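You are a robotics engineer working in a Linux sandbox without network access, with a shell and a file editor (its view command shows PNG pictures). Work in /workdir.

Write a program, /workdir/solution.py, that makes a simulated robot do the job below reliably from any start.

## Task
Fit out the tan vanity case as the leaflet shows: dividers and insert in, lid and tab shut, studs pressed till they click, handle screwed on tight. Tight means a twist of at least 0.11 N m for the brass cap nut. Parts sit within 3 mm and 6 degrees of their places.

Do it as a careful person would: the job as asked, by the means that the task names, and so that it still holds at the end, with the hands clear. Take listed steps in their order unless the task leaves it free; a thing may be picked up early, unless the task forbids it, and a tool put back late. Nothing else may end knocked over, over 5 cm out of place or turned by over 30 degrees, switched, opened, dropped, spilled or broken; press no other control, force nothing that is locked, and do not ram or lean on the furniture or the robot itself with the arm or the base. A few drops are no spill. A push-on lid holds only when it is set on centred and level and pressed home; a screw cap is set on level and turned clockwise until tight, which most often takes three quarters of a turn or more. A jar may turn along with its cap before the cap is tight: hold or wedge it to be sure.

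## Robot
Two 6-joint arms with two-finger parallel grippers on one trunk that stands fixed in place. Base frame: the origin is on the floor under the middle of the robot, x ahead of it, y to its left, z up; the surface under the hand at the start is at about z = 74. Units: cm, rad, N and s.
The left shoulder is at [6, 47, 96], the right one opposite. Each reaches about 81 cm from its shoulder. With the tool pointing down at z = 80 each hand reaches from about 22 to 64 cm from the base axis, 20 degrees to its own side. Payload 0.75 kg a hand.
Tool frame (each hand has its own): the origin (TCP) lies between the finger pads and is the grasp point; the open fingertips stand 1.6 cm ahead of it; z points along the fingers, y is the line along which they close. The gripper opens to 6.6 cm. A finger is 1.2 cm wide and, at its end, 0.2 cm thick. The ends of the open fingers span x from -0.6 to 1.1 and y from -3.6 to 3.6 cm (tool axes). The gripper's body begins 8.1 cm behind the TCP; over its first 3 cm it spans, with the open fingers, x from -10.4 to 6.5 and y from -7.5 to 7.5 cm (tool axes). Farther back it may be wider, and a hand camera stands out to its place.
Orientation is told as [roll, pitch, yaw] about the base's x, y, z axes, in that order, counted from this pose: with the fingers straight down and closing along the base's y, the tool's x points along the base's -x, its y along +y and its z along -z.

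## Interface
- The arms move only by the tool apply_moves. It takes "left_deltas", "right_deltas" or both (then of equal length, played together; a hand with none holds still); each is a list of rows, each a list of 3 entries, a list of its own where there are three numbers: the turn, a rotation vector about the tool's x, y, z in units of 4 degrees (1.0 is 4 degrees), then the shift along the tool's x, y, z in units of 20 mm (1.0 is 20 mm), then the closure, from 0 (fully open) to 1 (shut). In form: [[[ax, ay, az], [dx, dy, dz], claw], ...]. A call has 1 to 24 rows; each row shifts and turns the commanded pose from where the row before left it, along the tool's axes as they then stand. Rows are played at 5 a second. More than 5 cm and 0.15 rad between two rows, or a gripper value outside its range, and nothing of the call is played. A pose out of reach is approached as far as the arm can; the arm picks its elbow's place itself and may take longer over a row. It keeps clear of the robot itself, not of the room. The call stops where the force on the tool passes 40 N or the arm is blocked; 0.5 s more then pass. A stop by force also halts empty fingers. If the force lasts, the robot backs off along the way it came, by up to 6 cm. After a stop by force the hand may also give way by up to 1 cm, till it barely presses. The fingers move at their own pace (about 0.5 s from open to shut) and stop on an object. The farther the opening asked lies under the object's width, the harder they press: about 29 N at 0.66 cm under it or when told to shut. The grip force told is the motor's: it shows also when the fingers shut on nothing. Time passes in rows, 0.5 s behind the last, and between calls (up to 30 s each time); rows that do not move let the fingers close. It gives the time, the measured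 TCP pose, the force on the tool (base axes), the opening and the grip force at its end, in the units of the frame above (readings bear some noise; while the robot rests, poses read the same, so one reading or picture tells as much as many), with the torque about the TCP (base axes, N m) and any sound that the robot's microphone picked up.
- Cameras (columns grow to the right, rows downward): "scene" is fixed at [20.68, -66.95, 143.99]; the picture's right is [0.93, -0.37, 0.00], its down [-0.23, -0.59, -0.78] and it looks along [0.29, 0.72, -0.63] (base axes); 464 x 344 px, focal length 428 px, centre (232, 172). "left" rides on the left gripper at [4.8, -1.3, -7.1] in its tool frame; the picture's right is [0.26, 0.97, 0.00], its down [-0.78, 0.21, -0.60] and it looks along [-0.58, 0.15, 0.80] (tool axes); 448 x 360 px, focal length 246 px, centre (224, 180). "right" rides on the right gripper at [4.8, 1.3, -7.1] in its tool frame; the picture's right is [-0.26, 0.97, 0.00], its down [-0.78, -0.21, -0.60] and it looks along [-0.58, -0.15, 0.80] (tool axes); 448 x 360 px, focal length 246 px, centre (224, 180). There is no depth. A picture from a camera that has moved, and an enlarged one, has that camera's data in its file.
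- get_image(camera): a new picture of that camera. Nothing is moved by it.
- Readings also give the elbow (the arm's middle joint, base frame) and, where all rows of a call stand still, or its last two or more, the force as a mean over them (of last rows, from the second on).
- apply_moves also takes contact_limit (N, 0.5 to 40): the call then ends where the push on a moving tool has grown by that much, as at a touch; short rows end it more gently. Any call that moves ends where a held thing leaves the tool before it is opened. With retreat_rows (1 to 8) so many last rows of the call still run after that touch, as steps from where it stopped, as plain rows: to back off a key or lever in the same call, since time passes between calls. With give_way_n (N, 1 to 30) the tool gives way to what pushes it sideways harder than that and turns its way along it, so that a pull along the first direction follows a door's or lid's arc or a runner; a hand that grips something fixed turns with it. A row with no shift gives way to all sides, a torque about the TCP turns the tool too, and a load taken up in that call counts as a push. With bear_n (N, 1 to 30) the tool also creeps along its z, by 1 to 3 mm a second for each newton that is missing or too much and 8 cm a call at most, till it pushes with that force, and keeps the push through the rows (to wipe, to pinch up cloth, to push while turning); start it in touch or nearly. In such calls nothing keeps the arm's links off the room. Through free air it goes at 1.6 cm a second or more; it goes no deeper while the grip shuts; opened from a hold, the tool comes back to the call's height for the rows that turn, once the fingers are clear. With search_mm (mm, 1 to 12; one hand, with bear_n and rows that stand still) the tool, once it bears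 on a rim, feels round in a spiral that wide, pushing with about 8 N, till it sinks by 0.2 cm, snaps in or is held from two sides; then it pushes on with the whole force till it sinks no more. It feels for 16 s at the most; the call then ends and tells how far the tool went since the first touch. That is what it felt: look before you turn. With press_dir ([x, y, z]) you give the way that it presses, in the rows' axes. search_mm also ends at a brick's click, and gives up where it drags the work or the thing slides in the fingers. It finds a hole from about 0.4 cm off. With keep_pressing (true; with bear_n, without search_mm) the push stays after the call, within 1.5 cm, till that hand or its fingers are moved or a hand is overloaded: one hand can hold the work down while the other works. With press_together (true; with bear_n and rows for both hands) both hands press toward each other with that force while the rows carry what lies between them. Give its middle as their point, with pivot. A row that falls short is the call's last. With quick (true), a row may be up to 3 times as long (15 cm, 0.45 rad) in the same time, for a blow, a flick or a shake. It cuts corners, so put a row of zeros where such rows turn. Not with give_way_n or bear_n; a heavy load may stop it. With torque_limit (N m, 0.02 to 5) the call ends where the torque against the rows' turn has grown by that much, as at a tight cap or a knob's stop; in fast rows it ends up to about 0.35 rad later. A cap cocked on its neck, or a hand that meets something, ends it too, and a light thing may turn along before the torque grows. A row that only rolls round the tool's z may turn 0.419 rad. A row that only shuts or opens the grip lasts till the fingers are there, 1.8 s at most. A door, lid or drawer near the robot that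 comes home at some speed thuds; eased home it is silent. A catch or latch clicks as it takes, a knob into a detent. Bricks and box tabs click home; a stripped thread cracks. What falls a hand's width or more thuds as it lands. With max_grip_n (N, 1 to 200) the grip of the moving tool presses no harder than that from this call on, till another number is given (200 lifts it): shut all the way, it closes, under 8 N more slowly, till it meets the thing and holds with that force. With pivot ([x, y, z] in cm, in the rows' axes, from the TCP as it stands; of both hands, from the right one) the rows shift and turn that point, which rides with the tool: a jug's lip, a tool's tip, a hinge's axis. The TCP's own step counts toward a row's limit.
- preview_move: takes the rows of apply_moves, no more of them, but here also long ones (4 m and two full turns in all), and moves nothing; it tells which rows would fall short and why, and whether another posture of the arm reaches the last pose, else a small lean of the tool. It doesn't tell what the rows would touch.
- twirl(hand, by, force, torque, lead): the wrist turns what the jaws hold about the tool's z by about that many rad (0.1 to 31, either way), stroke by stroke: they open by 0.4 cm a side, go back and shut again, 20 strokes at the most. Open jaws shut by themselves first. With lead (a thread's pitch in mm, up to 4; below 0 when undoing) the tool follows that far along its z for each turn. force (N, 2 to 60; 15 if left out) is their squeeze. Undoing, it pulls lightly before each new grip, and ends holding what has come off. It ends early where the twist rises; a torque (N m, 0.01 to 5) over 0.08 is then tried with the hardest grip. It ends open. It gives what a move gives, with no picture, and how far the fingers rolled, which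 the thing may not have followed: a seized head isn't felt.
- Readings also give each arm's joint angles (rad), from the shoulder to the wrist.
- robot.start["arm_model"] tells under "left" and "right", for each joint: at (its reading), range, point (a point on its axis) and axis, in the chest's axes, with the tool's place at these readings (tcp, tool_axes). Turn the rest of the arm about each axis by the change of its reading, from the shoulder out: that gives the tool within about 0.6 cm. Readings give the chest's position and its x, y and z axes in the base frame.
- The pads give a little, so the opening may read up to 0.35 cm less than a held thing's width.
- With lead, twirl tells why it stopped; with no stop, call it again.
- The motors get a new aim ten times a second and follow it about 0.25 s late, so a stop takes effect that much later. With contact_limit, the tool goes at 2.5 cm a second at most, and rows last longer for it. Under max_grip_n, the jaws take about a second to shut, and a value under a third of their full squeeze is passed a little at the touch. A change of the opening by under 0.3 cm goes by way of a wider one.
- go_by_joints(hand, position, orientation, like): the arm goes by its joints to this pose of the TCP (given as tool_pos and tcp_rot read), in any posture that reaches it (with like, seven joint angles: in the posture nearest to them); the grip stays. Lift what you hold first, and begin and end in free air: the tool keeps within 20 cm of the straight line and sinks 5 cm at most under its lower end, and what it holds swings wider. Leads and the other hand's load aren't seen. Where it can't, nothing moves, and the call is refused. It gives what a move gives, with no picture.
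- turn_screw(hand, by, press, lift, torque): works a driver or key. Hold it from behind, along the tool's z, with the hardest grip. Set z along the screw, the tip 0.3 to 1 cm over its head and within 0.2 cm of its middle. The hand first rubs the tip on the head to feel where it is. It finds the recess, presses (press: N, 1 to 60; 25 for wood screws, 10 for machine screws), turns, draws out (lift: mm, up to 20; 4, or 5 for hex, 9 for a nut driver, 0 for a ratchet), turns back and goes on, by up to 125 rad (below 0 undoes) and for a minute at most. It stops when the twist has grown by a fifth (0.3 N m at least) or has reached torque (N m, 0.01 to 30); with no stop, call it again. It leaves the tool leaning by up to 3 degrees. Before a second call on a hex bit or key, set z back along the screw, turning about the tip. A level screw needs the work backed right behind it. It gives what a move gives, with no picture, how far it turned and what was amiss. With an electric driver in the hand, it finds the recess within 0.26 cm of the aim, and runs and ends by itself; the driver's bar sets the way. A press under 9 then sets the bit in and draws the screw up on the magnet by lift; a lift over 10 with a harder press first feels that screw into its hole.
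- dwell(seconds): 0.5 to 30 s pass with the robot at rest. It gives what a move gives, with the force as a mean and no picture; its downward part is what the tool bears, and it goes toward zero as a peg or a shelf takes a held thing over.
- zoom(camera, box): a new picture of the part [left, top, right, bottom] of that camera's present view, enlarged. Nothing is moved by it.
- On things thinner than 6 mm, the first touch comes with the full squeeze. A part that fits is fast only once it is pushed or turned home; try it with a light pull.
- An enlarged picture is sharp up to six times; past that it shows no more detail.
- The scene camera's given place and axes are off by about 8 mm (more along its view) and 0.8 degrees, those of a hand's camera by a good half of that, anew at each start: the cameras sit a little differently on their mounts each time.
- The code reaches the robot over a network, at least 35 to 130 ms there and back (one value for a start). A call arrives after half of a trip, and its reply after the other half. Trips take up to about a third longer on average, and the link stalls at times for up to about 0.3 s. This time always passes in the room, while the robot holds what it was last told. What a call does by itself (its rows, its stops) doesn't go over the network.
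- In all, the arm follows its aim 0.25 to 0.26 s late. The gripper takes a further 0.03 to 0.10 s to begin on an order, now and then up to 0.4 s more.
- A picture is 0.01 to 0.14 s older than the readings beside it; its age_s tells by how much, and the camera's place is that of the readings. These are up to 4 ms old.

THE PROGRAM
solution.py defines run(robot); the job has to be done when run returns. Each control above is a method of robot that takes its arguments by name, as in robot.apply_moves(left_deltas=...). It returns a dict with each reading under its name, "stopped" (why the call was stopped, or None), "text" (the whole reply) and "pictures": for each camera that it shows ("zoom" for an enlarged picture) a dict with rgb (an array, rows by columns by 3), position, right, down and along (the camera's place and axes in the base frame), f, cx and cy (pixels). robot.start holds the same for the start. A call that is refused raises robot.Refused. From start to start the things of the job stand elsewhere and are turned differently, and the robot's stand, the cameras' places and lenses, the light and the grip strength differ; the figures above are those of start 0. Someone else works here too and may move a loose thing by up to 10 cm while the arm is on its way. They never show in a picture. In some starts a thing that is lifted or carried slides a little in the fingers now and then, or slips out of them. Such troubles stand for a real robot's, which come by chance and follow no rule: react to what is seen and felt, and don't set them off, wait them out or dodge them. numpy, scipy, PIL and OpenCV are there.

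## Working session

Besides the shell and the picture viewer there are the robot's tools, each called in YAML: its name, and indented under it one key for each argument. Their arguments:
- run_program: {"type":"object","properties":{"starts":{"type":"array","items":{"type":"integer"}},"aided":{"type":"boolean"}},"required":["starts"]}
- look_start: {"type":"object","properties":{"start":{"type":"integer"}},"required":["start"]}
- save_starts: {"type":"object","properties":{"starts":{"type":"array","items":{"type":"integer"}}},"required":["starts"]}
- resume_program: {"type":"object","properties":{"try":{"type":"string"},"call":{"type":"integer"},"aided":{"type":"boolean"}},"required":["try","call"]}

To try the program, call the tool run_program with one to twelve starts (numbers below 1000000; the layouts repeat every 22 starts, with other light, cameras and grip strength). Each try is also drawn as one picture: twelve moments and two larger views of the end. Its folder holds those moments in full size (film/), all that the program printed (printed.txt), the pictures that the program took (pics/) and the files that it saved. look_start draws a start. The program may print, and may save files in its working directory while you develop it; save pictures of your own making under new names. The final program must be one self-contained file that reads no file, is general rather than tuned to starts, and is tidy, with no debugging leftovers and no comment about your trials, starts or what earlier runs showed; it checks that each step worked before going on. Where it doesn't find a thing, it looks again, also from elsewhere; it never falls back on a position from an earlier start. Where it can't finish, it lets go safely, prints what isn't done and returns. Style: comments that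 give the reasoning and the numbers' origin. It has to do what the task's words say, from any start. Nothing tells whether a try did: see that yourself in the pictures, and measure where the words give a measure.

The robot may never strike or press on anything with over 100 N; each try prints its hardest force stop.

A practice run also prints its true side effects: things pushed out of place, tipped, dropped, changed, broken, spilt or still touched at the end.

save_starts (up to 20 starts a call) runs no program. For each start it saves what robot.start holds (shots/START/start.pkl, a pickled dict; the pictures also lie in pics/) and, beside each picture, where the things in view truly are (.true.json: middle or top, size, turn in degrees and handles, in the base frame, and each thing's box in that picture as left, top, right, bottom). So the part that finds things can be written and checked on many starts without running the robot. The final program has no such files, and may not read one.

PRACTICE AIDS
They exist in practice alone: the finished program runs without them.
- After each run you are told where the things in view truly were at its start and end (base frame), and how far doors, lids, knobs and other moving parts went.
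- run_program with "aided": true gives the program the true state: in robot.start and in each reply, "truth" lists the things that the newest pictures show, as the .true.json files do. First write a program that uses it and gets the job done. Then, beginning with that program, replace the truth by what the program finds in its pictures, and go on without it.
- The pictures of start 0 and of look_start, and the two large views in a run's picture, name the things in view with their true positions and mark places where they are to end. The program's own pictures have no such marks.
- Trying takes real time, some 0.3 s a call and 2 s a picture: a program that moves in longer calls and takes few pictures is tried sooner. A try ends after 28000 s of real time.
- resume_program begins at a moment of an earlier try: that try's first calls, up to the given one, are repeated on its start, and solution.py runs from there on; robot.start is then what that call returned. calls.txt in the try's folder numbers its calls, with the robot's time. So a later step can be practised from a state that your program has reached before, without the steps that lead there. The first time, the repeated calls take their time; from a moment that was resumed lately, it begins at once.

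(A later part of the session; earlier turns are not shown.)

```bash
cd /workdir; cat src/00_head.py src/10_arm.py
```

```text
"""Fit out the vanity case: dividers, insert, lid, tab, studs, collars, handle and cap nuts.

Units are cm, rad and N. A pose is a 4 x 4 matrix in the base frame.
"""
import itertools
from functools import partial

import cv2
import numpy as np
from scipy import linalg, ndimage
from scipy.spatial import ConvexHull
from scipy.spatial.transform import Rotation

TABLE = 74.0                          # height of the work surface, as the task gives it
DOWN = np.diag([-1.0, 1.0, -1.0])     # tool axes with the fingers straight down
UP = np.array([0.0, 0.0, 1.0])
DEG = np.pi / 180


class Setback(Exception):
    """A step did not work out; it may be tried again after a fresh look."""


# ---------------------------------------------------------------- geometry

def turn(vector):
    """Rotation matrices for any stack of rotation vectors."""
    vector = np.array(vector, float)
    return Rotation.from_rotvec(vector.reshape(-1, 3)).as_matrix().reshape(vector.shape + (3,))


def turn_vector(R):
    return Rotation.from_matrix(R.reshape(-1, 3, 3)).as_rotvec().reshape(R.shape[:-1])


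def rx(angle):
    return turn(np.multiply.outer(angle, [1, 0, 0]))


def ry(angle):
    return turn(np.multiply.outer(angle, [0, 1, 0]))


def rz(angle):
    return turn(np.multiply.outer(angle, [0, 0, 1]))


def pose(R=np.eye(3), p=(0, 0, 0)):
    T = np.zeros(np.broadcast_shapes(R.shape[:-2], np.shape(p)[:-1]) + (4, 4))
    T[..., :3, :3], T[..., :3, 3], T[..., 3, 3] = R, p, 1
    return T


def shift(x=0.0, y=0.0, z=0.0):
    return pose(p=(x, y, z))


def moved(T, points):
    """Points (n x 3) carried by a pose or by each of a stack of poses."""
    return np.asarray(points, float) @ np.swapaxes(T[..., :3, :3], -1, -2) + T[..., None, :3, 3]


def twist(x):
    """The pose for six small numbers: a shift and a rotation vector."""
    return pose(turn(x[..., 3:]), x[..., :3])


def gap_between(A, B):
    """The shift and the turn, in base axes, that lead from pose A to pose B."""
    return np.concatenate([(B - A)[..., :3, 3], turn_vector(B[..., :3, :3] @ A[:3, :3].T)], -1)


def tilt_of(T):
    return np.arccos(np.clip(T[..., 2, 2], -1, 1))


def yaw_of(T):
    return np.arctan2(T[1, 0], T[0, 0])


def norm(v):
    return np.linalg.norm(v, axis=-1)


def unit(v):
    return v / np.maximum(norm(v), 1e-9)[..., None]


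inv = np.linalg.inv


# ---------------------------------------------------------------- arms

JOINTS = [0, 1, 3, 4, 5, 6]           # the third of the seven listed joints is fixed
WIDEST = 6.6
TIP = shift(0.34, 0, 1.6)             # middle of the fingertips' ends in the tool frame
# Half the play that friction leaves between a joint and its aim, found by driving each joint slowly
# to and fro. The shoulder's is per cm of reach, since its friction grows with the load.
PLAY = np.array([2.0, 0.33, 4.5, 1.0, 1.5, 1.5]) * 1e-3
STIFFNESS = np.repeat([340, 45], 3)   # N m a rad, from the force read as an aim passes a contact
DROOP = 0.19e-3                       # the middle of the shoulder's play lies this far down, per cm of reach


class Arm:
    """One arm. q are joint angles as the motors read them; poses are where the fingertips truly are."""

    def __init__(self, robot, name):
        self.robot, self.name = robot, name
        model = robot.start["arm_model"][name]
        points = np.array(model["point"])
        self.shoulder = points[1] + robot.start["chest position"]
        self.sense = np.sign(model["axis"][0][2])       # the arms mirror each other
        self.limits = np.array(model["range"])[JOINTS]
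        upper = points[3] - points[1]
        self.upper, self.fore = norm(upper), norm(points[5] - points[3])
        self.hand = norm(model["tcp"] - points[5])
        heading = rz(self.sense * model["at"][0])[:, 0]
        self.crook = np.arctan2(upper @ heading, upper[2]) - model["at"][1]
        self.offset, self.sag, self.base = np.zeros(6), np.zeros(3), np.eye(4)
        self.read(robot.start)
        self.told_mount = inv(self.chain(self.q)[2]) @ told_camera(robot.start["pictures"][name])
        self.mount, self.fingers, self.white = self.told_mount, TIP, None
        self.resync()
        self.opening, self.heard = WIDEST, ""
        self.load, self.hold = None, None               # the thing in the fingers, and its pose in their frame

    def chain(self, q):
        """Elbow, wrist and TCP pose of the ideal arm."""
        R = rz(self.sense * q[..., 0])
        elbow = self.shoulder + self.upper * (R @ ry(q[..., 1] + self.crook))[..., 2]
        R = R @ ry(q[..., 1] + q[..., 2])
        wrist = elbow + self.fore * R[..., 2]
        R = R @ rz(self.sense * q[..., 3]) @ ry(q[..., 4]) @ rz(self.sense * q[..., 5])
        return elbow, wrist, pose(R, wrist + self.hand * R[..., 2])

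    def unchain(self, T):
        """Joint angles of the ideal arm for TCP poses, elbow up; nan where they are out of reach."""
        d = T[..., :3, 3] - self.hand * T[..., :3, 2] - self.shoulder
        heading, span = np.arctan2(d[..., 1], d[..., 0]), norm(d)
        with np.errstate(invalid="ignore"):
            rise = np.arccos((span ** 2 + self.upper ** 2 - self.fore ** 2) / (2 * span * self.upper))
            fall = np.arccos((span ** 2 + self.fore ** 2 - self.upper ** 2) / (2 * span * self.fore))
        line = np.arccos(d[..., 2] / span)
        lean, slope = line - rise - self.crook, line + np.nan_to_num(fall)
        W = np.swapaxes(rz(heading) @ ry(slope), -1, -2) @ T[..., :3, :3]
        roll, spin = np.arctan2(W[..., 1, 2], W[..., 0, 2]), np.arctan2(W[..., 2, 1], -W[..., 2, 0])
        bend = np.arccos(np.clip(W[..., 2, 2], -1, 1))
        s = self.sense
        return np.stack([s * heading, lean, slope - lean, s * roll, bend, s * spin], -1)

    def flex(self, q):
        """True minus read joint angles: fixed offsets, and a sag that grows with each pitch joint's lever."""
        out = np.sin(np.stack([q[..., 1] + self.crook, q[..., 1] + q[..., 2],
                               q[..., 1] + q[..., 2] + q[..., 4]], -1))
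        error = self.offset + np.zeros_like(q)
        error[..., [1, 2, 4]] += self.sag * (out @ [[1, 0, 0], [0.7, 1, 0], [0.2, 0.3, 1]] - [1.3, 1, 0])
        return error

    def tcp(self, q):
        return self.base @ self.chain(q + self.flex(q))[2]

    def tip(self, q=None):
        return self.tcp(self.q if q is None else q) @ self.fingers

    def solve(self, T):
        """Read joint angles that put the fingertips at the poses T; nan where the arm can't."""
        q = self.unchain(inv(self.base) @ T @ inv(self.fingers))
        q = q - self.flex(q - self.offset)
        low, high = self.limits[:, 0] + 0.06, self.limits[:, 1] - 0.06
        # A nearly straight elbow or wrist can't be steered, and the forearm's roll is kept within a quarter turn.
        low[2:5], high[3] = (0.5, -1.6, 0.15), 1.6
        return np.where(((q > low) & (q < high)).all(-1)[..., None], q, np.nan)

    def blend(self, q, T, joint_error, angle_error):
        """The joint angles that best agree with q and with a told TCP pose, whose position is good to 0.1 mm."""
        D = inv(T) @ self.chain(q + np.vstack([np.zeros(6), 1e-4 * np.eye(6)]))[2]
        miss = np.c_[D[:, :3, 3] / 0.01, turn_vector(D[:, :3, :3]) / angle_error]
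        A = np.vstack([(miss[1:] - miss[0]).T / 1e-4, np.eye(6) / joint_error])
        return q - np.linalg.lstsq(A, np.r_[miss[0], np.zeros(6)], rcond=None)[0]

    def read(self, reply):
        """Take in a reply. Its joints scatter by about 0.6 mrad and the tool's angles by 1.2."""
        self.reply = reply
        n = self.name
        told = pose(Rotation.from_euler("xyz", reply[n + "_tcp_rot"]).as_matrix() @ DOWN, reply[n + "_tool_pos"])
        self.q = self.blend(np.array(reply[n + "_joint angles"])[JOINTS], told, 0.6e-3, 1.2e-3)
        self.gap = reply[n + "_opening"]

    def reach(self, q):
        return norm((self.chain(q)[1] - self.shoulder)[..., :2])

    def aim_for(self, q, slack):
        """The aim that holds the joints at q, each at the place slack (-1 to 1) within its play."""
        lead = slack * PLAY
        lead[1] = (lead[1] - DROOP) * self.reach(q)
        return q + lead

    def resync(self):
        """After a stop, the robot's commanded pose is the measured one."""
        self.aim, self.command, self.slack = self.q.copy(), self.chain(self.q)[2], np.zeros(6)

    def strides(self, path):
        """Lengths of a joint path's steps at the tool, with 1 rad counted as 30 cm."""
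        T = self.chain(path)[2]
        D = inv(T[:-1]) @ T[1:]
        return np.maximum(norm(D[:, :3, 3]), 30 * norm(turn_vector(D[:, :3, :3])))

    def rows(self, aims):
        """The rows that take the commanded pose on through these joint aims."""
        rows = []
        for T in self.chain(aims)[2]:
            D = inv(self.command) @ T
            spin, way = np.round(turn_vector(D[:3, :3]) / (4 * DEG), 2), np.round(D[:3, 3] / 2, 2)
            self.command = self.command @ pose(turn(spin * 4 * DEG), way * 2)
            rows.append([spin.tolist(), way.tolist(), 1 - self.opening / WIDEST])
        self.aim = aims[-1].copy()
        return rows

    def call(self, rows, **options):
        try:
            self.read(self.robot.apply_moves(**{self.name + "_deltas": rows}, **options))
        except self.robot.Refused as refusal:
            self.resync()
            raise Setback("a move was refused: %s" % refusal)
        self.heard += str(self.reply.get("heard") or "")
        if self.reply["stopped"] or "out of reach" in self.reply["text"]:
            self.resync()
        return not self.reply["stopped"]

    def send(self, aims, **options):
        """Play joint aims, one a row. Tells whether all were played."""
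        aims = np.vstack([self.aim, aims])
        splits = (self.strides(aims) / 4.1).astype(int) + 1         # a row may go 5 cm and 0.15 rad
        aims = np.vstack([np.linspace(a, b, n + 1)[1:] for a, b, n in zip(aims, aims[1:], splits)])
        return all(self.call(self.rows(part), **options) for part in np.array_split(aims, -(-len(aims) // 24)))

    def play(self, aims, **options):
        if not self.send(aims, **options):
            raise Setback("the %s arm was stopped: %s" % (self.name, self.reply["stopped"]))

    @staticmethod
    def bounded(error):
        """So much of an aim's error as friction can explain. The rest comes from a touch, and must not add up."""
        most = np.array([8, 8, 12, 15, 15, 15]) * 1e-3
        return error.clip(-most, most)

    def aims_along(self, path, pace, fine=False):
        """Aims that follow a path of joint angles at up to pace cm a row. Each joint's aim leads it by
        its play, so that the arm keeps to the path in spite of friction. A fine move also carries on
        the error that the aim has at present, and goes in even steps; others ease in and out."""
        path = densify(np.vstack([self.q, path]))
        done = np.r_[0, np.cumsum(self.strides(path) / pace + 1e-6)]
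        steps = np.ones(max(round(done[-1]), 1)) if fine else np.r_[0.5, np.ones(int(done[-1])), 0.6, 0.25]
        marks = np.cumsum(steps) / steps.sum() * done[-1]
        trim = self.bounded(self.aim - self.aim_for(self.q, self.slack)) * fine
        aims, last = [], self.q
        for q in np.stack([np.interp(marks, done, joint) for joint in path.T], -1):
            moving = abs(q - last) > 1.5e-3
            self.slack, last = np.where(moving, np.sign(q - last), self.slack), np.where(moving, q, last)
            aims.append(self.aim_for(q, self.slack) + trim)
        return np.array(aims)

    def follow(self, path, pace=3.5):
        """A move through free air. The robot never tells its commanded pose, and rows only add to it. So what
        the move misses by corrects our idea of that pose: wholly if it is more than friction explains."""
        self.play(self.aims_along(path, pace))
        miss = self.strides(np.array([self.q, path[-1]]))[0]
        if miss > 0.7 and norm(self.reply[self.name + "_force"]) > 20:      # more than the joints' friction shows
            self.press(0, 2)
            raise Setback("the %s hand met something" % self.name)
        self.aim = self.aim + np.clip(miss, 0.3, 1) * (self.q - path[-1])
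        self.command = self.chain(self.aim)[2]
        if miss > 0.7:
            note("missed", miss, (self.q - path[-1]) * 1e3)
            self.play(self.aims_along(path[-1:], 1.0))

    def line(self, T, start=None):
        """Joint path for a straight move of the fingertips."""
        path = self.solve(between(self.tip() if start is None else start, T))
        if np.isnan(path[-1]).any():
            raise Setback("out of the %s arm's reach" % self.name)
        return path[~np.isnan(path[:, 0])]

    def glide(self, T, pace=0.5):
        """A short, fine, straight move."""
        self.play(self.aims_along(self.line(T), pace, fine=True))

    def jacobian(self):
        """Shift and turn of the fingertips, in base axes, for a radian of each joint."""
        return gap_between(self.tip(), self.tip(self.q + 1e-4 * np.eye(6))).T / 1e-4

    def nudge(self, T, rows=1):
        """A step of a few mm toward T. The shoulder moves in jerks, so it is left stuck in the middle of its
        play. The wrist has the least play and makes up for what the heavy joints leave; that tilts the tool
        by half a degree for 2 mm."""
        weights = 1 / np.array([0.02, 0.02, 0.1, 0.02, 0.02, 0.005])
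        J, miss = self.jacobian() * weights[:, None], gap_between(self.tip(), T) * weights
        need = np.linalg.lstsq(J * [1, 0, 1, 1, 1, 1], miss, rcond=None)[0]
        need = np.linalg.lstsq(J * (abs(need) > [4e-3, 1, 2.5e-3, 0, 0, 0]), miss, rcond=None)[0].clip(-0.05, 0.05)
        slack = np.where(abs(need) > 1.5e-3, np.sign(need), self.slack * [0.6, 0, 0.6, 1, 1, 1])
        aim = self.aim_for(self.q, self.slack)
        # Joints overshoot a little as they break loose, so the last few mrad are held back.
        aim += self.bounded(self.aim - aim) + need - 0.4 * need.clip(-4e-3, 4e-3) + 0.7 * (slack - self.slack) * PLAY
        aims = np.linspace(self.aim, aim, rows + 1)[np.r_[1:rows + 1, rows]]
        # The robot passes over changes under about 2 mm. So the shoulder's aim zigzags within its play,
        # which moves nothing.
        aims[:, 1] = self.aim_for(self.q, slack)[1] - 0.008 * (np.arange(rows, -1, -1) % 2)
        self.slack = slack
        self.play(aims)

    def close_in(self, T, attempt):
        """The shoulder joins in only if it is off by more than its jerks, and less readily each time."""
        if abs(self.solve(T)[1] - self.q[1]) > 0.006 + 0.003 * attempt:
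            self.glide(T, 0.3)
        else:
            self.nudge(T)

    def settle(self, T, within=0.05, tries=8):
        for attempt in range(tries):
            if norm(gap_between(self.tip(), T) * [1, 1, 0.5, 0, 0, 4]) < within * (1 + attempt / 8):
                break
            self.close_in(T, attempt)
        note("settle", attempt, gap_between(T, self.tip()) * [10, 10, 10, 57, 57, 57])

    def dip(self, T, depth):
        """From a few mm above the pose T, sink through it and on by depth. Only the shoulder turns, so the
        fingertips keep to one arc however it jerks; the wrist first sets them on the arc that meets T."""
        for attempt in range(7):
            swing = self.jacobian()[:, 1]
            height = np.clip(self.tip()[2, 3] - T[2, 3], 0.2, 0.7)
            start = shift(*swing[:3] / swing[2] * height) @ T
            if norm(gap_between(self.tip(), start) * [1, 1, 0.3, 0, 0, 3]) < 0.03 + 0.005 * attempt:
                break
            self.close_in(start, attempt + 1)
        note("dip", attempt, height, gap_between(start, self.tip()) * [10, 10, 10, 57, 57, 57])
        aim, self.slack[1] = self.aim.copy(), 1
        aim[1] = self.aim_for(self.q, self.slack)[1] - (height + depth) / swing[2]
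        self.play(np.linspace(self.aim, aim, 6)[1:])

    def press(self, force, rows=4):
        """Bear straight down on what the fingertips, or what they hold, already touch."""
        yielding = -force * self.jacobian()[2] / 100 / STIFFNESS
        self.slack = np.sign(yielding) * (abs(yielding) > 2e-3)
        self.play(np.linspace(self.aim, self.aim_for(self.q, self.slack) + yielding, rows + 1)[1:])

    def spin(self, angle, step, **options):
        """Turn the last joint alone, by step rad a row. Tells whether it went all the way."""
        count = min(int(abs(angle) / step) + 1, 24)
        units = round(angle / count / (4 * DEG), 2)
        rows = [[[0, 0, float(self.sense * units)], [0, 0, 0], 1 - self.opening / WIDEST]] * count
        self.aim[5] += count * units * 4 * DEG
        self.command = self.command @ pose(rz(self.sense * count * units * 4 * DEG))
        return self.call(rows, **options)

    def grip(self, opening, **options):
        self.opening = opening
        self.play(self.aim, **options)
        return self.gap


def densify(path, step=0.02):
    """The same joint path with no gap over step rad."""
    parts = [np.linspace(a, b, int(abs(b - a).max() / step) + 2)[1:] for a, b in zip(path, path[1:])]
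    return np.vstack([path[:1]] + parts)


def between(A, B, step=0.7):
    """Poses along the straight way from A to B."""
    spin, way = turn_vector(B[:3, :3] @ A[:3, :3].T), (B - A)[:3, 3]
    share = np.linspace(0, 1, int(max(norm(way), 12 * norm(spin)) / step) + 2)[:, None]
    return pose(turn(share * spin) @ A[:3, :3], A[:3, 3] + share * way)


def told_camera(picture):
    u, _, v = np.linalg.svd(np.c_[picture["right"], picture["down"], picture["along"]])
    return pose(u @ v, picture["position"])
```

```bash
cd /workdir; cat src/40_shapes.py src/45_kit.py src/55_find.py
```

```text
# ---------------------------------------------------------------- shapes

TAN, CREAM, WINE, BRASS, WOOD, DARK, GREY = range(7)      # materials, which pictures tell apart by colour
NOTHING, CREASE, SEAM = -1, -2, -3                        # no material, and two kinds of line on a surface


class Piece:
    """A convex solid of one material."""

    def __init__(self, corners, material):
        hull = ConvexHull(corners)
        self.corners, self.material = hull.points[hull.vertices], material
        self.planes = np.unique(hull.equations.round(5), axis=0)
        self.middle = (self.corners.min(0) + self.corners.max(0)) / 2
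        self.radius = norm(self.corners - self.middle).max()
        edges = []                    # points on the edges, each with the edge's direction and both faces' normals
        for (face, corner), other in np.ndenumerate(hull.neighbors):
            normals = hull.equations[[face, other], :3]
            if face < other and normals[0] @ normals[1] < 0.9999:
                a, b = hull.points[np.delete(hull.simplices[face], corner)]
                edges += [[p, unit(b - a), *normals] for p in dots(a, b)]
        self.edges = np.array(edges)

    def distance(self, points):
        """Negative inside; a little short of the truth off the edges."""
        return (self.planes[:, :3] @ points.T + self.planes[:, 3:]).max(0)

    def hit(self, origin, rays):
        """How far each ray goes till it enters the piece."""
        slope = rays @ self.planes[:, :3].T + 1e-12
        way = -(self.planes[:, :3] @ origin + self.planes[:, 3]) / slope
        enter, leave = np.where(slope < 0, way, 0).max(1), np.where(slope > 0, way, np.inf).min(1)
        return np.where(enter < leave, enter, np.inf)


class Shape:
    """A rigid body of convex pieces, with lines (kind, points) that show on its surface. Its cores are
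    the parts of it that are searched for, each by its own colours."""

    def __init__(self, pieces, lines=(), cores=()):
        self.pieces, self.lines, self.cores = pieces, list(lines), [Shape(core) for core in cores] or [self]
        self.corners = np.vstack([piece.corners for piece in pieces])
        self.middle = (self.corners.min(0) + self.corners.max(0)) / 2
        self.radius = norm(self.corners - self.middle).max()
        edges = [edge for piece in pieces for edge in piece.edges]
        kinds = [piece.material for piece in pieces for _ in piece.edges]
        for kind, line in lines:
            edges += [[p, unit(b - a), UP, UP] for a, b in zip(line, line[1:]) for p in dots(a, b, 0.3)]
            kinds += [kind] * (len(edges) - len(kinds))
        bare = self.distance(np.array(edges)[:, 0]) > -0.02
        self.edges, self.kinds = np.array(edges)[bare], np.array(kinds)[bare]
        self.skin = thinned(self.edges[:, 0], int(12 + 7 * self.radius))      # stands for it in tests of clearance

    def distance(self, points):
        return np.min([piece.distance(points) for piece in self.pieces], 0)

    def layer(self, inner, outer, count):
        """Evenly spread points whose distance from the shape is between inner and outer."""
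        low, high = self.corners.min(0) - outer, self.corners.max(0) + outer
        points = np.random.default_rng(0).uniform(low, high, (20000, 3))
        distance = self.distance(points)
        return thinned(points[(distance > inner) & (distance < outer)][:2000], count)

    def plus(self, other, T=np.eye(4)):
        """This shape joined with another that stands at T."""
        return Shape(self.pieces + [Piece(moved(T, piece.corners), piece.material) for piece in other.pieces],
                     self.lines + [(kind, moved(T, line)) for kind, line in other.lines])


class Thing:
    """A shape at a pose."""
    quality = 0.0                     # how well pictures last bore that out, from 0 to 1
    troubles = 0                      # how often it could not be taken

    def __init__(self, shape, T):
        self.shape, self.T = shape, T

    @property
    def middle(self):
        return moved(self.T, [self.shape.middle])[0]

    def distance(self, points, far=3.0):
        """Distance from each point, but far at the most."""
        out, local = np.full(points.shape[:-1], far), moved(inv(self.T), points)
        near = (abs(local - self.shape.middle) < np.ptp(self.shape.corners, axis=0) / 2 + far).all(-1)
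        if near.any():
            out[near] = np.minimum(self.shape.distance(local[near]), far)
        return out


def cast(origin, rays, things):
    """Distance and material of what each ray meets first, and its number among the things."""
    depth, found = np.full(len(rays), np.inf), np.full((len(rays), 2), NOTHING)
    for number, thing in enumerate(things):
        start, ways = moved(inv(thing.T), [origin])[0], rays @ thing.T[:3, :3]
        for piece in thing.shape.pieces:
            to = piece.middle - start
            near = np.flatnonzero((ways @ to) ** 2 > to @ to - piece.radius ** 2)
            if len(near):
                hit = piece.hit(start, ways[near])
                first = hit < depth[near]
                depth[near[first]], found[near[first]] = hit[first], (piece.material, number)
    return depth, found[:, 0], found[:, 1]


def thinned(points, count):
    """So many of the points, each the farthest from those before it."""
    chosen, gaps = [], norm(points - points.mean(0)) + 1e3
    for _ in range(min(count, len(points))):
        chosen.append(gaps.argmax())
        gaps = np.minimum(gaps, norm(points - points[chosen[-1]]))
    return points[chosen]


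def dots(a, b, spacing=0.5):
    count = int(norm(b - a) / spacing) + 1
    return a + np.outer(np.arange(0.5, count), b - a) / count


def block(x, y, z, material, bevel=0.0):
    """A box between the given bounds, with its edges cut back by bevel."""
    bounds = np.sort([x, y, z])
    signs = np.array(list(itertools.product((-1, 1), repeat=3)))
    halves = np.diff(bounds)[:, 0] / 2 - bevel * (1 - np.eye(3))
    return Piece((bounds.mean(1) + signs[:, None] * halves).reshape(-1, 3), material)


def ring(radius, z, x=0.0, y=0.0, sides=24):
    angle = np.linspace(0, 2 * np.pi, sides + 1)
    return np.c_[x + radius * np.cos(angle), y + radius * np.sin(angle), np.full(sides + 1, z)]


def turned(profile, material, x=0.0, y=0.0, sides=24):
    """A solid of revolution through the (radius, z) points of a profile."""
    return Piece(np.vstack([ring(radius, z, x, y, sides)[1:] for radius, z in profile]), material)


def dome(radius, foot, top):
    return [(radius * np.cos(a * DEG), foot + (top - foot) * np.sin(a * DEG)) for a in (0, 25, 50, 70, 88)]


def frame(x, y, z):
    return np.array([[x, y, z], [-x, y, z], [-x, -y, z], [x, -y, z], [x, y, z]], float)


def tray(x, y, z, wall, floor, material, bevel=0.0):
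    """The five pieces of an open box with half sizes x and y."""
    return [block((-x, x), (-y, y), (z[0], z[0] + floor), material, bevel)] + [
        piece for s in (-1, 1) for piece in (block((s * x, s * (x - wall)), (-y, y), z, material, bevel),
                                             block((-x, x), (s * y, s * (y - wall)), z, material, bevel))]


# The kit, as measured in enlarged pictures. Each part's origin is the middle of its underside, and x runs
# along it. The case's hinge is on its +y side.
RIM, LID_TOP, POST_TOP = 7.8, 9.2, 11.2
HOLES = [(x, y) for x in (-7.5, 7.5) for y in (-4.1, 4.1)]
POSTS = [(-6.0, 0.0), (6.0, 0.0)]
HINGE, TAB_HINGE = shift(0, 5.625, RIM), shift(0, -5.74, 8.81)
LID_OPEN, TAB_OPEN = 101.7 * DEG, 85 * DEG
BODY = Shape(tray(8.95, 5.47, (0, 7.9), 0.5, 0.5, TAN, 0.24) + [block((-8.26, 8.26), (-4.75, 4.75), (0.5, 0.53), CREAM)]
             + [block((-8.31, 8.31), (s * 4.94, s * 4.97), (0.84, 7.57), CREAM) for s in (-1, 1)]
             + [block((s * 8.42, s * 8.45), (-4.85, 4.85), (0.84, 7.57), CREAM) for s in (-1, 1)])
BARE_LID = Shape([block((-8.97, 8.97), (-5.52, 5.52), (RIM, LID_TOP), TAN, 0.1),
                  block((-6.8, 6.8), (-3.55, 3.55), (RIM - 0.03, RIM), CREAM)], [(SEAM, frame(8.5, 5.0, LID_TOP))])
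POST = Shape([turned([(0.3, LID_TOP), (0.3, POST_TOP - 0.15), (0.2, POST_TOP)], BRASS, sides=16)])
LID = BARE_LID.plus(POST, shift(*POSTS[0])).plus(POST, shift(*POSTS[1]))
TAB = Shape([Piece([(x, y, z) for y in (-5.9, -5.58) for x, z in
                    [(-1.46, 8.85), (1.46, 8.85), *ring(1.46, 0, 0, 6.06, 12)[6:, :2]]], WINE)])
LONG = Shape([block((s * 0.26, s * 8.4), (-0.2, 0.2), (0, 4.4), WINE) for s in (-1, 1)]
             + [block((-0.3, 0.3), (-0.2, 0.2), (0, 2.15), WINE)])
SHORT = Shape([block((s * 0.26, s * 4.9), (-0.2, 0.2), (0, 4.4), WINE) for s in (-1, 1)]
              + [block((-0.3, 0.3), (-0.2, 0.2), (2.25, 4.4), WINE)])
TRAY, ROLL = tray(8.3, 4.8, (0, 2.2), 0.4, 0.4, CREAM, 0.15), [block((-0.66, 0.66), (-4.45, 4.45), (0.3, 2.6), WINE, 0.15)]
INSERT = Shape(TRAY + ROLL, cores=[TRAY, ROLL])
ARCH = [(-5.0, 0.22), (-4.3, 0.22), (-2.57, 2.65), (2.57, 2.65), (4.3, 0.22), (5.0, 0.22)]   # the strap's core
STRAP = [(y * s, z * t) for y, z in ((0.76, 0.06), (0.4, 0.22)) for s in (-1, 1) for t in (-1, 1)]
HANDLE = Shape([turned([(1.29, 0), (1.29, 0.38)], WINE, *at) for at in POSTS]
               + [Piece([(x, y, z + up) for x, z in ends for y, up in STRAP], WINE) for ends in zip(ARCH, ARCH[1:])],
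               [(CREASE, ring(0.375, 0.38, *at, sides=8)) for at in POSTS])
COLLAR = Shape([turned([(1.4, 0), (1.4, 0.7)], BRASS, sides=32)],
               [(CREASE, ring(radius, z)) for radius in (0.37, 1.4) for z in (0, 0.7)])
NUT = Shape([turned([(0.88, 0)] + dome(0.88, 1.3, 2.0), BRASS)], [(CREASE, ring(radius, 0)) for radius in (0.32, 0.88)])
HEAD = Shape([turned([(0.69, 0.6)] + dome(0.69, 1.36, 1.68), BRASS)], [(CREASE, ring(0.69, z)) for z in (0.6, 1.36)])
PIN = Shape([turned([(0.11, 0), (0.17, 0.1), (0.175, 0.3), (0.17, 0.6)], BRASS, sides=12)])
STUD = HEAD.plus(PIN)
BRASSES = [STUD, NUT, COLLAR]
NAMES = {LONG: "long divider", SHORT: "short divider", INSERT: "insert", STUD: "stud", COLLAR: "collar",
         HANDLE: "handle", NUT: "cap nut"}
# A divider with its seat in the stand, which hides all but its upper 3 cm.
SEAT = Shape([block((-5, 5), (-1.4, 1.4), (-0.6, 0), WOOD)]
             + [block((-3.5, 3.5), (s * 0.25, s * 0.75), (0, 1.4), WOOD) for s in (-1, 1)])
STOOD = {divider: Shape(divider.pieces + SEAT.pieces, cores=[[block((-end, end), (-0.2, 0.2), (1.4, 4.4), WINE)]])
         for divider, end in ((LONG, 8.4), (SHORT, 4.9))}
# A finger's end in the fingertips' frame, on the +y side and shut.
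FINGER = [(x, y, z) for xs, ys, z in (((-0.52, 0.52), (0, 0.13), 0), ((-2.8, 2.3), (0.65, 3.0), -6.6),
                                      ((-2.8, 2.3), (0.65, 3.4), -9)) for x in xs for y in ys]
FINGERS = [Shape([Piece(np.multiply(FINGER, [1, s, 1]), DARK)]) for s in (1, -1)]


def hinged(hinge, angle):
    return hinge @ pose(rx(-angle)) @ inv(hinge)


def case_shape(lid, tab):
    return BODY.plus(LID.plus(TAB, hinged(TAB_HINGE, tab)), hinged(HINGE, lid))


OPEN, AJAR, SHUT = case_shape(LID_OPEN, TAB_OPEN), case_shape(0, TAB_OPEN), case_shape(0, 0)
TABLESS = BODY.plus(LID)
# Plain stand-ins for quick tests of clearance: the shut case with its handle, and the open one.
BULK = Shape([block((-9, 9), (-5.5, 5.5), (0, LID_TOP + 1), TAN), block((-7, 7), (-1, 1), (0, LID_TOP + 3.5), WINE)])
OPEN_BULK = Shape([block((-9, 9), (-5.5, 5.5), (0, RIM), TAN)]).plus(
    LID.plus(TAB, hinged(TAB_HINGE, TAB_OPEN)), hinged(HINGE, LID_OPEN))
CASE_FLOOR = np.mgrid[-9:9.1:1.5, -5.5:5.6:1.375, 0:1].reshape(3, -1).T
NAMES[OPEN] = "case"


def fingers_at(T, gap):
    return [Thing(finger, T @ shift(y=s * gap / 2)) for finger, s in zip(FINGERS, (1, -1))]


def fingers_in(view):
    """The two fingers of the hand whose camera took a view."""
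    return fingers_at(view.camera @ inv(view.arm.mount) @ view.arm.fingers, view.gap)


# ---------------------------------------------------------------- finding things

ROOM = np.array([[16, -58, TABLE - 1], [78, 66, TABLE + 25]])     # the part of the table that the arms can reach
# How brass parts may lie other than upright: their tilt, and in how many directions that is tried.
TIPPED = [(STUD, 90, 8), (STUD, 165, 3), (STUD, 180, 1), (NUT, 90, 8), (NUT, 180, 1), (COLLAR, 35, 6), (COLLAR, 80, 5)]


class Votes:
    """A grid over a box of space that tells how much each cell looks like something in the views that
    show it. judge(view, colours, expected) gives each pixel's likeness and the weight of its vote;
    expected is the material of the known thing that the pixel should show."""

    def __init__(self, views, known, box, cell, judge):
        self.low, self.cell = box[0], cell
        self.places = np.stack(np.meshgrid(*[np.arange(a, b, cell) for a, b in box.T], indexing="ij"), -1)
        flat = self.places.reshape(len(self.places), -1, 3).astype(np.float32)
        total, count = np.zeros((2,) + flat.shape[:2], np.float32)
        for view in views:
            coarse = np.mgrid[1.5:view.size[0]:4, 1.5:view.size[1]:4].T
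            depth, expected = [
                np.kron(values.reshape(coarse.shape[:2]), np.ones((4, 4)))[:view.size[1], :view.size[0]] for values in
                cast(view.camera[:3, 3], view.rays(coarse).reshape(-1, 3), known + fingers_in(view))[:2]]
            like, weight = judge(view.rgb / view.arm.white, expected)
            local = cv2.transform(flat, inv(view.camera)[:3])
            pixels = local[..., :2] / np.maximum(local[..., 2:], 0.1) * view.f + view.centre.astype(np.float32)
            seen = cv2.remap(np.dstack([like, weight, np.minimum(depth, 999)]).astype(np.float32), pixels, None,
                             cv2.INTER_NEAREST)
            weight = seen[..., 1] * (np.einsum("...i,...i", local, local) < seen[..., 2] ** 2) * (local[..., 2] > 3)
            total, count = total + weight * seen[..., 0], count + weight
        self.share, self.count = [values.reshape(self.places.shape[:3]) for values in (total / (count + 0.5), count)]

    def at(self, points):
        return ndimage.map_coordinates(self.share, np.moveaxis(points - self.low, -1, 0) / self.cell, order=1)


def votes_for(shape, views, known, box, cell):
    """Votes for a shape's materials. Pixels that a known thing of such a material explains don't vote."""
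    wanted = list({piece.material for piece in shape.pieces} - {DARK})

    def judge(colours, expected):
        like = materials(colours)[..., wanted].max(2)
        return like, 1 - like * cv2.dilate(np.isin(expected, wanted).astype(np.uint8), np.ones((5, 5)))

    return Votes(views, known, box, cell, judge)


def guesses(shape, votes, tilt, tried):
    """Up to three distinct poses, with scores, at which a shape's cores are well voted for and the space round them
    is not, away from the things already tried. It lies tipped by tilt about its length; if that is None, any way but
    upside down. The search is by evolution: the better of many random poses are kept and varied by ever smaller steps."""
    chance, cell = np.random.default_rng(0), votes[0].cell
    solids = [core.layer(-0.3, 0, 60) for core in shape.cores]
    halos = [core.layer(1.2 * cell, 2 * cell + 0.05 * core.radius, 60) for core in shape.cores]

    def score(T):
        return np.mean([poll.at(moved(T, solid)).mean(-1) - 0.7 * poll.at(moved(T, halo)).mean(-1)
                        for poll, solid, halo in zip(votes, solids, halos)], 0)

    number, places = int(500 * shape.radius), votes[-1].places.reshape(-1, 3)
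    odds = votes[-1].share.ravel().astype(float) ** 6 + 1e-12
    for thing in tried:
        odds[thing.distance(places, 1.5) < 1.5] = 0
    seeds = chance.choice(places, number, p=odds / odds.sum())
    heading, spin = rz(chance.uniform(0, 7, (2, number)))
    R = heading @ (rx(np.arccos(chance.random(number))) @ spin if tilt is None else rx(tilt))
    T = pose(R, seeds) @ pose(p=-chance.choice(solids[-1], number))
    freedom = np.r_[1, 1, 1, np.array([tilt is None, tilt is None, 1]) * 1.5 / shape.radius] * cell
    scores = score(T)
    for keep, step in zip(np.geomspace(number / 10, 12, 14).astype(int), np.geomspace(2, 0.15, 14)):
        T = T[np.argsort(-scores)[:keep], None]
        change = chance.normal(size=(keep, 12, 6)) * np.linspace(0, step, 12)[:, None] * freedom
        middle = pose(p=moved(T, [shape.cores[-1].middle])[..., 0, :])
        T = middle @ twist(change) @ inv(middle) @ T
        scores = score(T)
        T, scores = T[np.arange(keep), scores.argmax(1)], scores.max(1)
    found, core = [], shape.cores[0]
    for k in np.argsort(-scores):
        if all(core.distance(moved(inv(other) @ T[k], core.corners)).max() > 1.5 * cell for _, other in found):
            found.append((scores[k], T[k]))
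    return found[:3]


def best_views(views, place, known, count=10):
    """The views that show a place largest, with nothing in front of it."""
    def shows(view):
        sight = place - view.camera[:3, 3]
        return (view.holds(view.project(place), 10) and view.local(place)[2] > 3
                and cast(view.camera[:3, 3], unit(sight[None]), known + fingers_in(view))[0][0] > norm(sight) - 1)

    return sorted(filter(shows, views), key=lambda view: view.local(place)[2] / view.f)[:count]


def find(shapes, views, known, box, tilts=(0,)):
    """The thing of one of these shapes that best explains what the views show in a box, or None."""
    cell = 0.5 if shapes[0].radius < 11 else 0.8
    votes, best, top, tried = [votes_for(core, views, known, box, cell) for core in shapes[0].cores], None, 0, []

    def refine(thing, count, reach):
        lean = 0.02 if tilt_of(thing.T) < 0.1 else 0.15
        shown = best_views(views, thing.middle, known, count) if len(views) > count else views
        thing.quality = fit(thing, shown, known, [reach] * 3 + [lean, lean, 0.15], reach)
        return thing.quality

    for _ in range(3):                # something else of its colour may draw all the first guesses
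        before = tried[:]
        for tilt, shape in itertools.product(tilts, shapes):
            if tilt != 0 and best and best.quality > 0.62:
                break
            for score, T in guesses(shape, votes, tilt, before):
                tried.append(Thing(shape.cores[-1], T))
                if score > 0.12 and score / 2 + 0.75 > top:
                    thing = Thing(shape, T)
                    merit = refine(thing, 4, 2 * cell) + score / 2 - 0.05 * (tilt != 0)   # in doubt, it stands upright
                    if merit > top:
                        best, top = thing, merit
        if best and refine(best, 10, 1.5 * cell) > 0.4:
            break
    return best if best and best.quality > 0.25 else None


def brass_spots(views, known, box):
    """Places where something small and brassy lies, the likeliest first."""
    votes = votes_for(STUD, views, known, box, 0.5)
    blob = ndimage.gaussian_filter(votes.share, 0.8) - 0.7 * ndimage.gaussian_filter(votes.share, 3.0)
    peaks = (blob == ndimage.maximum_filter(blob, 5)) & (blob > 0.15)
    return votes.places[peaks][np.argsort(-blob[peaks])]


def identify(spot, views, known, rivals=()):
    """The brass part that best explains the views of a spot. Each kind is tried upright, and if that leaves
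    doubt, tipped in all directions. A nut or a stud's head has much the same outline any way up. Only the bore
    or the pin tells, which takes about 15 pixels to the cm."""
    def trial(shape, R):
        part, lean = Thing(shape, pose(R, spot - R @ shape.pieces[0].middle)), 0.03 if R[2, 2] > 0.99 else 0.25
        part.quality = fit(part, views[:4], known, [0.4 * shape.radius] * 3 + [lean, lean, 0.01], 0.7 * shape.radius)
        return part

    def merit(part):
        upright = tilt_of(part.T) < 0.1
        part.quality = fit(part, views, known, [0.2] * 3 + [0.03 if upright else 0.15] * 2 + [0.01], 0.3)
        # Nothing sinks into the table by more than the pictures may err, except a stud's pin.
        sunk = TABLE - moved(part.T, part.shape.pieces[0].corners)[:, 2].min()
        part.quality -= max(sunk - (0.15 if sharp else 0.4), 0) / 2
        # In doubt it stands upright, or else lies as it can without a prop, and on the table or the board.
        likely = 0.03 * upright + 0.03 * (abs(tilt_of(part.T) / DEG - np.array([0, 88, 164, 180])).min() < 6)
        likely -= 0.05 * (sharp and not upright and 0.25 < -sunk < 0.75)
        if part.shape is STUD and sharp and not upright:
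            pin = fit(Thing(PIN, part.T), views, known + [Thing(HEAD, part.T)], [0.04] * 6, 0.12)
            likely += 0.8 * (pin - 0.28)                # of a pin that is there, 0.4 or more of the edges show
        return part.quality + likely

    sharp = any(view.f > 15 * view.local(spot)[2] for view in views)
    best = max([trial(shape, np.eye(3)) for shape in BRASSES] + list(rivals), key=merit)
    parts = [trial(shape, rz(2 * np.pi * k / count) @ rx(tilt * DEG)) for shape, tilt, count in TIPPED
             for k in range(count) if 0.15 < best.quality < 0.55 or sharp and best.shape is shape is not COLLAR]
    return max([best] + sorted(parts, key=lambda part: -part.quality)[:5], key=merit) if parts else best


def around(place, half):
    return place + np.outer([-1, 1], half * np.ones(3))


def inside(place, box):
    return ((place > box[0]) & (place < box[1])).all()
```

```bash
cd /workdir; cat tools/final tools/dev tools/fk; cat build/harness.py | head -150
```

```text
#!/bin/bash
# the self-contained program: the library without its notes
cd /workdir; tools/mk; grep -v -E '^\s*note\(' build/lib.py > solution.py
python -c "import ast;ast.parse(open('solution.py').read())"; grep -n -E '\bnote\(' solution.py; wc -l solution.py; awk 'length>120' solution.py | wc -l
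#!/bin/bash
# freeze the library and write a development solution.py:  tools/dev "<python expr options>"
cd /workdir; tools/mk; d=/workdir/frozen/$(date +%H%M%S); mkdir -p $d; cp build/lib.py build/harness.py $d/
cat > solution.py <<F
import os,sys
for k in ('OMP_NUM_THREADS','OPENBLAS_NUM_THREADS','MKL_NUM_THREADS'): os.environ[k]='1'
sys.path.insert(0,'$d')
import harness
S=int(os.getcwd().split("start")[-1].split("_")[0]) if "start" in os.getcwd() else -1
def run(robot): harness.job(robot,$1)
F
python -c "import ast;ast.parse(open('build/lib.py').read())" && python -m pyflakes build/lib.py 2>/dev/null | grep -v "'note'"
echo $d
#!/bin/bash
cd /workdir; tools/mk; cd build; export OMP_NUM_THREADS=1 OPENBLAS_NUM_THREADS=1
a=; b=; for s in "$@"; do f=$(ls /workdir/runs/*_start$s/ck_00[78]?.pkl | sort -t/ -k4,4r -k5,5 | head -1); t="$a $f"; a=$b; b=$t; done
CK="$a" python - <../tools/fake.py & CK="$b" python - <../tools/fake.py; wait
"""Development wrapper: logs calls, compares estimates with the truth, saves checkpoints."""
import pickle,sys,traceback,time,os
import numpy as np, lib
from lib import *
def _reg():
    r={k:v for k,v in vars(lib).items() if isinstance(v,lib.Shape)}; r.update({'STOOD%d'%i:v for i,v in enumerate(lib.STOOD.values())}); return r
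def dump(o,f):
    ids={id(v):k for k,v in _reg().items()}
    class P(pickle.Pickler):
        def persistent_id(s,x): return 'robot' if isinstance(x,Log) else ids.get(id(x))
    with open(f,'wb') as h: P(h).dump(o)
def undump(f,robot=None):
    r=_reg(); r['robot']=robot
    class U(pickle.Unpickler):
        def persistent_load(s,k): return r[k]
    return U(open(f,'rb')).load()
LET={STUD:'S',NUT:'N',COLLAR:'C',LONG:'Lo',SHORT:'Sh',INSERT:'In',HANDLE:'Ha',OPEN:'Ca',AJAR:'Ca',SHUT:'Ca'}
TRUE={'S':('corner stud',.85),'N':('cap nut',1),'C':('collar',.35),'Lo':('long divider',2.2),'Sh':('short divider',2.2),'In':('insert',1.3),'Ha':('leather handle',1.5),'Ca':('vanity case',3.9)}
class Log:
    def __init__(s, robot):
        s.robot = robot; s.start = robot.start; s.Refused = robot.Refused; s.n0=0
        s.log = [('start', {}, s.strip(robot.start))]; s.truth=robot.start.get('truth'); s.t=0
    def strip(s, r):
        r = dict(r); r['pictures'] = {k: {a: b for a, b in v.items() if a != 'rgb'} for k, v in r.get('pictures', {}).items()}
        return r
    def __getattr__(s, n):
        if n.startswith('__'): raise AttributeError(n)
        def f(**k):
            r = getattr(s.robot, n)(**k); s.log.append((n, k, s.strip(r))); s.truth=r.get('truth') or s.truth; s.t=r.get('time',s.t)
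            if r.get('stopped') or r.get('heard'): s.note('!!',r.get('stopped') or '',r.get('heard') or '')
            return r
        return f
    def fmt(s,a):
        if isinstance(a,lib.Thing):
            k=LET.get(kind_of(a),'?'); n,h=TRUE.get(k,('??',0)); c=moved(a.T,[[0,0,h]])[0]; o='%s%s y%.1f t%.0f'%(k,s.fmt(c),yaw_of(a.T)/DEG,tilt_of(a.T)/DEG)
            l=[t for t in s.truth or [] if t['name'].endswith(n)]
            if l:
                t=min(l,key=lambda t:norm(c-t['centre'])); o+=' (true %s y%s t%s)'%(s.fmt(np.array(t['centre'])),t.get('yaw',''),t.get('tilt',''))
            return o
        if isinstance(a,np.ndarray): return '['+' '.join(('%.2f'%x).rstrip('0').rstrip('.') for x in a.ravel())+']'
        return '%.2f'%a if isinstance(a,float) else str(a)
    def note(s,*a): print('#%d %.0fs'%(s.n0+len(s.log)-1,s.t),*map(s.fmt,a))
def main(robot,body):
    L=Log(robot); out=sys.stdout; sys.stdout=open('out.txt','w',buffering=1); lib.note=L.note
    def checkpoint(job,tag):
        n=L.n0+len(L.log)-1; dump((job,L.start),'ck_%04d.pkl'%n); L.note('=====',tag,'cpu %.0f'%time.process_time()); pickle.dump(L.log,open('log.pkl','wb'))
    lib.checkpoint=checkpoint
    ch=lib.Handler.check_hold
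    def check_hold(job,arm,view):
        dump((view,job.bench.things,L.truth,job.case),'hold_%04d.pkl'%(L.n0+len(L.log)-1)); return ch(job,arm,view)
    lib.Handler.check_hold=check_hold
    try: body(L)
    except Exception: print(traceback.format_exc()[-1800:])
    finally: L.note('end cpu %.0f'%time.process_time()); pickle.dump(L.log,open('log.pkl','wb')); sys.stdout=out
def resume(L,f):
    job,L.start=undump(f,L); L.n0=int(f[-8:-4]); job.__dict__.setdefault("failed_grips",[]); job.__dict__.setdefault("missed",{}); return job
def job(robot,skip=(),only=None,ck=None,first=None,last=None,tries=3,go_on=True,pre=None,post=None):
    lib.cv2.setNumThreads(1)
    def body(L):
        if ck:
            f=ck
            if not isinstance(ck,str):   # several candidates: the one whose arm stands as this robot's
                q=np.array(robot.start['left_joint angles'])[JOINTS]; f=min(ck,key=lambda f:abs(undump('/workdir/runs/'+f)[0].left.q-q).max())
            J=resume(L,'/workdir/runs/'+f); k0=J.at if first is None else first
        else: J=lib.Job(L); k0=0
        if pre: pre(J)
        for k,(name,step) in enumerate(J.steps()):
            if k<k0 or k in skip or (last is not None and k>last): continue
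            J.at=k
            if k: lib.checkpoint(J,'%d %s'%(k,name))
            if not J.attempt(name,step,tries):
                L.note('FAILED',name)
                if k in (0,1,5) or not go_on: break
                if not J.attempt('hands',lambda again:J.empty_hands(),2): break
        J.at=99; lib.checkpoint(J,'end'); J.attempt('hands',lambda again:J.empty_hands(),2)
        if post: post(J,L)
    main(robot,body)

def leftovers(J,L):
    for k,p in enumerate(J.loose(*BRASSES)[:3]):
        if p in J.bench.things and p.middle[1]<-10 and tilt_of(p.T)>.5:
            views=J.bench.inspect(J.use(J.nearer(p.middle)),p); dump((views,J.bench.things,p,L.truth),'left_%d.pkl'%k)

def drops(poses,kind=INSERT):
    "drop the part at poses in the case's frame, and fetch it again each time"
    def post(J,L):
        arm=J.left; seats=pose(rx(4*DEG*(kind is LONG)),RELEASES.get(kind,LID_TOP)*UP)@pose(rz(np.pi/2*(kind is SHORT)))@likenesses(kind)
        for x,y,z,yaw,*roll in poses:
            def step(again):
                if again: J.find_case()
                if not arm.load: J.fetch(kind,seats)
                T=J.case.T@pose(rz(yaw*DEG)@rx(sum(roll)*DEG),[x,y,z])@likenesses(kind)@inv(arm.hold)
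                J.bench.go(arm,T[np.nan_to_num(abs(arm.solve(T)-arm.q).max(1),nan=9).argmin()]); J.look_down()
            lib.checkpoint(J,'drop %s'%[x,y,z,yaw])
            if not J.attempt('drop',step,4): return
            arm.grip(3.0); arm.grip(0); L.note('dropped',arm.gap); J.recover()
            J.attempt('case',lambda again:J.find_case(),2)
        lib.checkpoint(J,'last'); J.attempt('fit',partial(J.fit_inside,kind),4)
    return post

def watch_release(J):
    "open and draw back in steps, with pictures from the scene camera"
    def let_go(self,arm):
        part=arm.load; L=arm.robot; p=L.start['pictures']['scene']; d=part.middle-p['position']; u=np.array([d@p['right'],d@p['down']])/(d@p['along'])*p['f']+[p['cx'],p['cy']]
        def look(tag):
            L.zoom(camera='scene',box=[int(x) for x in np.r_[u-[48,30],u+[48,42]]]); L.get_image(camera=arm.name); L.note(tag,arm.gap,arm.tip()[:3,3],arm.tip()[:3,2],arm.reply[arm.name+'_force'],part)
        part.T,arm.load=arm.tip()@arm.hold,None
        look('down'); arm.press(0,2); look('eased')
        for o in (1.0,2.0,3.0,4.0): arm.grip(o); look('open')
        for _ in range(3): arm.glide(arm.tip()@shift(z=-1.2),0.7); look('back')
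        raise SystemError
    lib.Handler.let_go=let_go

def some_drops(S,n=3):
    r=np.random.default_rng(S); kind=(LONG,SHORT)[S%2]; P=[]
    for k in range(n):
        far=(11,7,2)[k]; a=r.uniform(-2.8,-0.3)
        P.append((round(far*1.2*np.cos(a),1),round(far*np.sin(a),1),round(r.uniform(10,15),1),round(90*(kind is SHORT)+r.uniform(-1,1)*far*5)))
    return dict(last=1+S%2,post=drops(P,kind))
```

```bash
cd /workdir; cp -r src tmp/src_050; cat tools/ed.py; cat tools/fake.py; (time tools/fk 80 88 81 83) > tmp/fk_before.txt 2>&1; tail -30 tmp/fk_before.txt
```

```text
import re,glob
def sub(a,b,f=None):
    fs=[x for x in sorted(glob.glob('/workdir/src/*.py')) if a in open(x).read() and (f is None or f in x)]
    assert len(fs)==1 and open(fs[0]).read().count(a)==1,(fs,a)
    s=open(fs[0]).read(); open(fs[0],'w').write(s.replace(a,b))
def func(name,new,f=None):
    "replace a whole def (method or function) by new text"
    pat=re.compile(r'^( *)def %s\(.*?\n(?=\n*(?:\1(?![ \n])|[^ \n]|\Z))'%name,re.S|re.M)
    fs=[x for x in sorted(glob.glob('/workdir/src/*.py')) if re.search(r'^ {0,4}def %s\('%name,open(x).read(),re.M) and (f is None or f in x)]
    assert len(fs)==1,(fs,name)
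    L=open(fs[0]).read().split('\n'); i=next(k for k,l in enumerate(L) if re.match(r' {0,4}def %s\('%name,l)); ind=len(L[i])-len(L[i].lstrip()); j=i+1
    while j<len(L) and (not L[j].strip() or len(L[j])-len(L[j].lstrip())>ind): j+=1
    while not L[j-1].strip(): j-=1
    new=new.strip('\n')
    L[i:j+(0 if new else 1)]=new.split('\n') if new else []; open(fs[0],'w').write('\n'.join(L))
# kinematic stand-in with believing "perception": catches coding errors and planner dead ends. usage: fake.py ckfile... ; env V=1 for notes
from dev import *
import harness, traceback
class Fake:
    class Refused(Exception): pass
    def __init__(s,J,start):
        s.J,s.start,s.t,s.n=J,start,0,0; s.r=dict(J.left.reply); s.r.update({k:v for k,v in J.right.reply.items() if k.startswith('right')}); s.cmd={a.name:a.command.copy() for a in J.arms}; s.q={a.name:a.q.copy() for a in J.arms}; s.gap={a.name:a.gap for a in J.arms}; s.shut={a.name:False for a in J.arms}; s.turned=0
        for a in J.arms: a.robot=s
    def apply_moves(s,**k):
        s.n+=1; s.r['stopped']=None; s.r['text']=''
        for A in s.J.arms:
            h=A.name
            if h+'_deltas' not in k: continue
            assert 1<=len(k[h+'_deltas'])<=24
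            for a,t,c in k[h+'_deltas']:
                assert norm(t)*2<=5 and norm(a)*4*DEG<=(0.15 if any(a[:2]) or any(t) else .419) and 0<=c<=1,(a,t,c)
                s.cmd[h]=s.cmd[h]@pose(turn(np.array(a)*4*DEG),np.array(t)*2); q=A.unchain(s.cmd[h]); assert not np.isnan(q).any()
                assert abs(q-s.q[h]).max()<1.5,('jump',q,s.q[h])
                s.q[h]=np.clip(s.q[h],2*q-A.aim_for(q,np.ones(6)),2*q-A.aim_for(q,-np.ones(6))); s.t+=.2
                if 'torque_limit' in k:
                    s.turned+=abs(a[2])*4*DEG
                    if s.turned>37.8: s.turned=0; s.r['stopped']='torque'; s.cmd[h]=A.chain(s.q[h])[2]; break
            tip=A.tip(s.q[h])[:3,3]
            if c<1: s.gap[h]=6.6*(1-c)
            elif not s.shut[h]:
                t=min((t for t in s.J.bench.things if t.shape is not SEAT),key=lambda t:t.distance(tip[None])[0]-.9*(t.shape is NUT))
                s.gap[h]=2.9 if k.get('max_grip_n',200)<50 else 0 if len(k[h+'_deltas'])>1 else (1.4 if tip[2]>86 else .5) if t is s.J.case else GRIPS[kind_of(t)][0]-.1
            s.shut[h]=c==1
            T=A.chain(s.q[h])[2]; s.r.update({h+'_tool_pos':T[:3,3],h+'_tcp_rot':Rotation.from_matrix(T[:3,:3]@DOWN).as_euler('xyz'),h+'_joint angles':np.insert(s.q[h],2,0),h+'_opening':s.gap[h],h+'_torque':[0,0,.2]})
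        s.t+=.65; s.r['time']=s.t; s.r['heard']='click snap'; return dict(s.r)
    def get_image(s,camera,box=None):
        A=s.J.arms[camera=='right']; C=A.chain(s.q[camera])[2]@A.told_mount; p=dict(s.start['pictures'][camera],right=C[:3,0],down=C[:3,1],along=C[:3,2],position=C[:3,3]); s.t+=.3
        return {'pictures':{camera:p,'zoom':p}}
    zoom=get_image
def believe(t,views,others,spread,reach=.5,hands=True):
    assert len(spread)==6 and len(views); c=J.case; ang=-turn_vector((inv(c.T)@t.T)[:3,:3])[0]; lid=LID_OPEN*(c.shape is OPEN)
    if t.shape is OPEN and c.shape is not OPEN: return .1
    if t.shape is BARE_LID: return .6-.2*abs(ang-lid)
    if t.shape is TAB: return .6-.2*abs((ang-lid-TAB_OPEN*(c.shape is not SHUT)+np.pi)%(2*np.pi)-np.pi)
    return .6
lib.fit=believe; lib.Watcher.count_brass=lambda s,v,b:None
L=harness.Log.__new__(harness.Log); L.truth=None; L.log=[0]; L.n0=L.t=0
for f in os.environ['CK'].split():
    J,start=undump(f); J.placed=None; J.failed_grips=[]; F=Fake(J,start); ev=[]; t0=time.time()
    lib.note=L.note if os.environ.get('V') else lambda *a:ev.append('%s%.0f'%(a[1][0],a[2]) if a[0]=='relay' else '%.0f'%a[1] if a[0]=='fetch' else '')
    for name,step in list(J.steps())[J.at:]:
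        ev.append(name.split()[-1][:4] if name[:3]=='the' else name[:4])
        if not J.attempt(name,step,2):
            for a in J.arms: a.robot=None
            dump((J,start),'/workdir/tmp/fk_%s_%s.pkl'%(f.split('/')[-2].split('start')[1],name.replace(' ','')))
            for a in J.arms: a.robot=F
            J.attempt('hands',lambda again:J.empty_hands(),1)
    J.empty_hands(); print(f.split('/')[-2],' '.join(filter(None,ev)),'| %.0f s, cpu %.0f'%(F.t,time.time()-t0))
047_start80 stan l3 divi 2 divi 2 inse 0 lid tab stud 0 stud 1 stud 2 stud inf r2 0 coll 1 coll 4 hand 0 cap  0 cap  inf l4 0 | 1009 s, cpu 23
047_start81 stan divi 2 divi 3 inse 1 lid tab stud 0 stud 1 stud inf r1 0 stud 0 coll 0 coll 3 hand 0 cap  0 cap  inf l7 0 | 946 s, cpu 18
047_start88 stan l1 divi 2 divi 2 inse 0 lid tab stud 2 stud inf r1 0 stud inf r2 0 stud inf r1 0 coll 1 coll inf r1 1 hand 1 cap  inf r1 0 cap  inf r2 0 | 1153 s, cpu 26
047_start83 stan divi 2 divi 2 inse 0 lid tab stud 0 stud 2 stud inf r1 0 stud inf r1 0 coll inf r1 1 coll inf r6 1 hand 0 cap  0 cap  inf r2 0 | 1070 s, cpu 18

real	0m45.249s
user	1m23.198s
sys	0m2.313s
```

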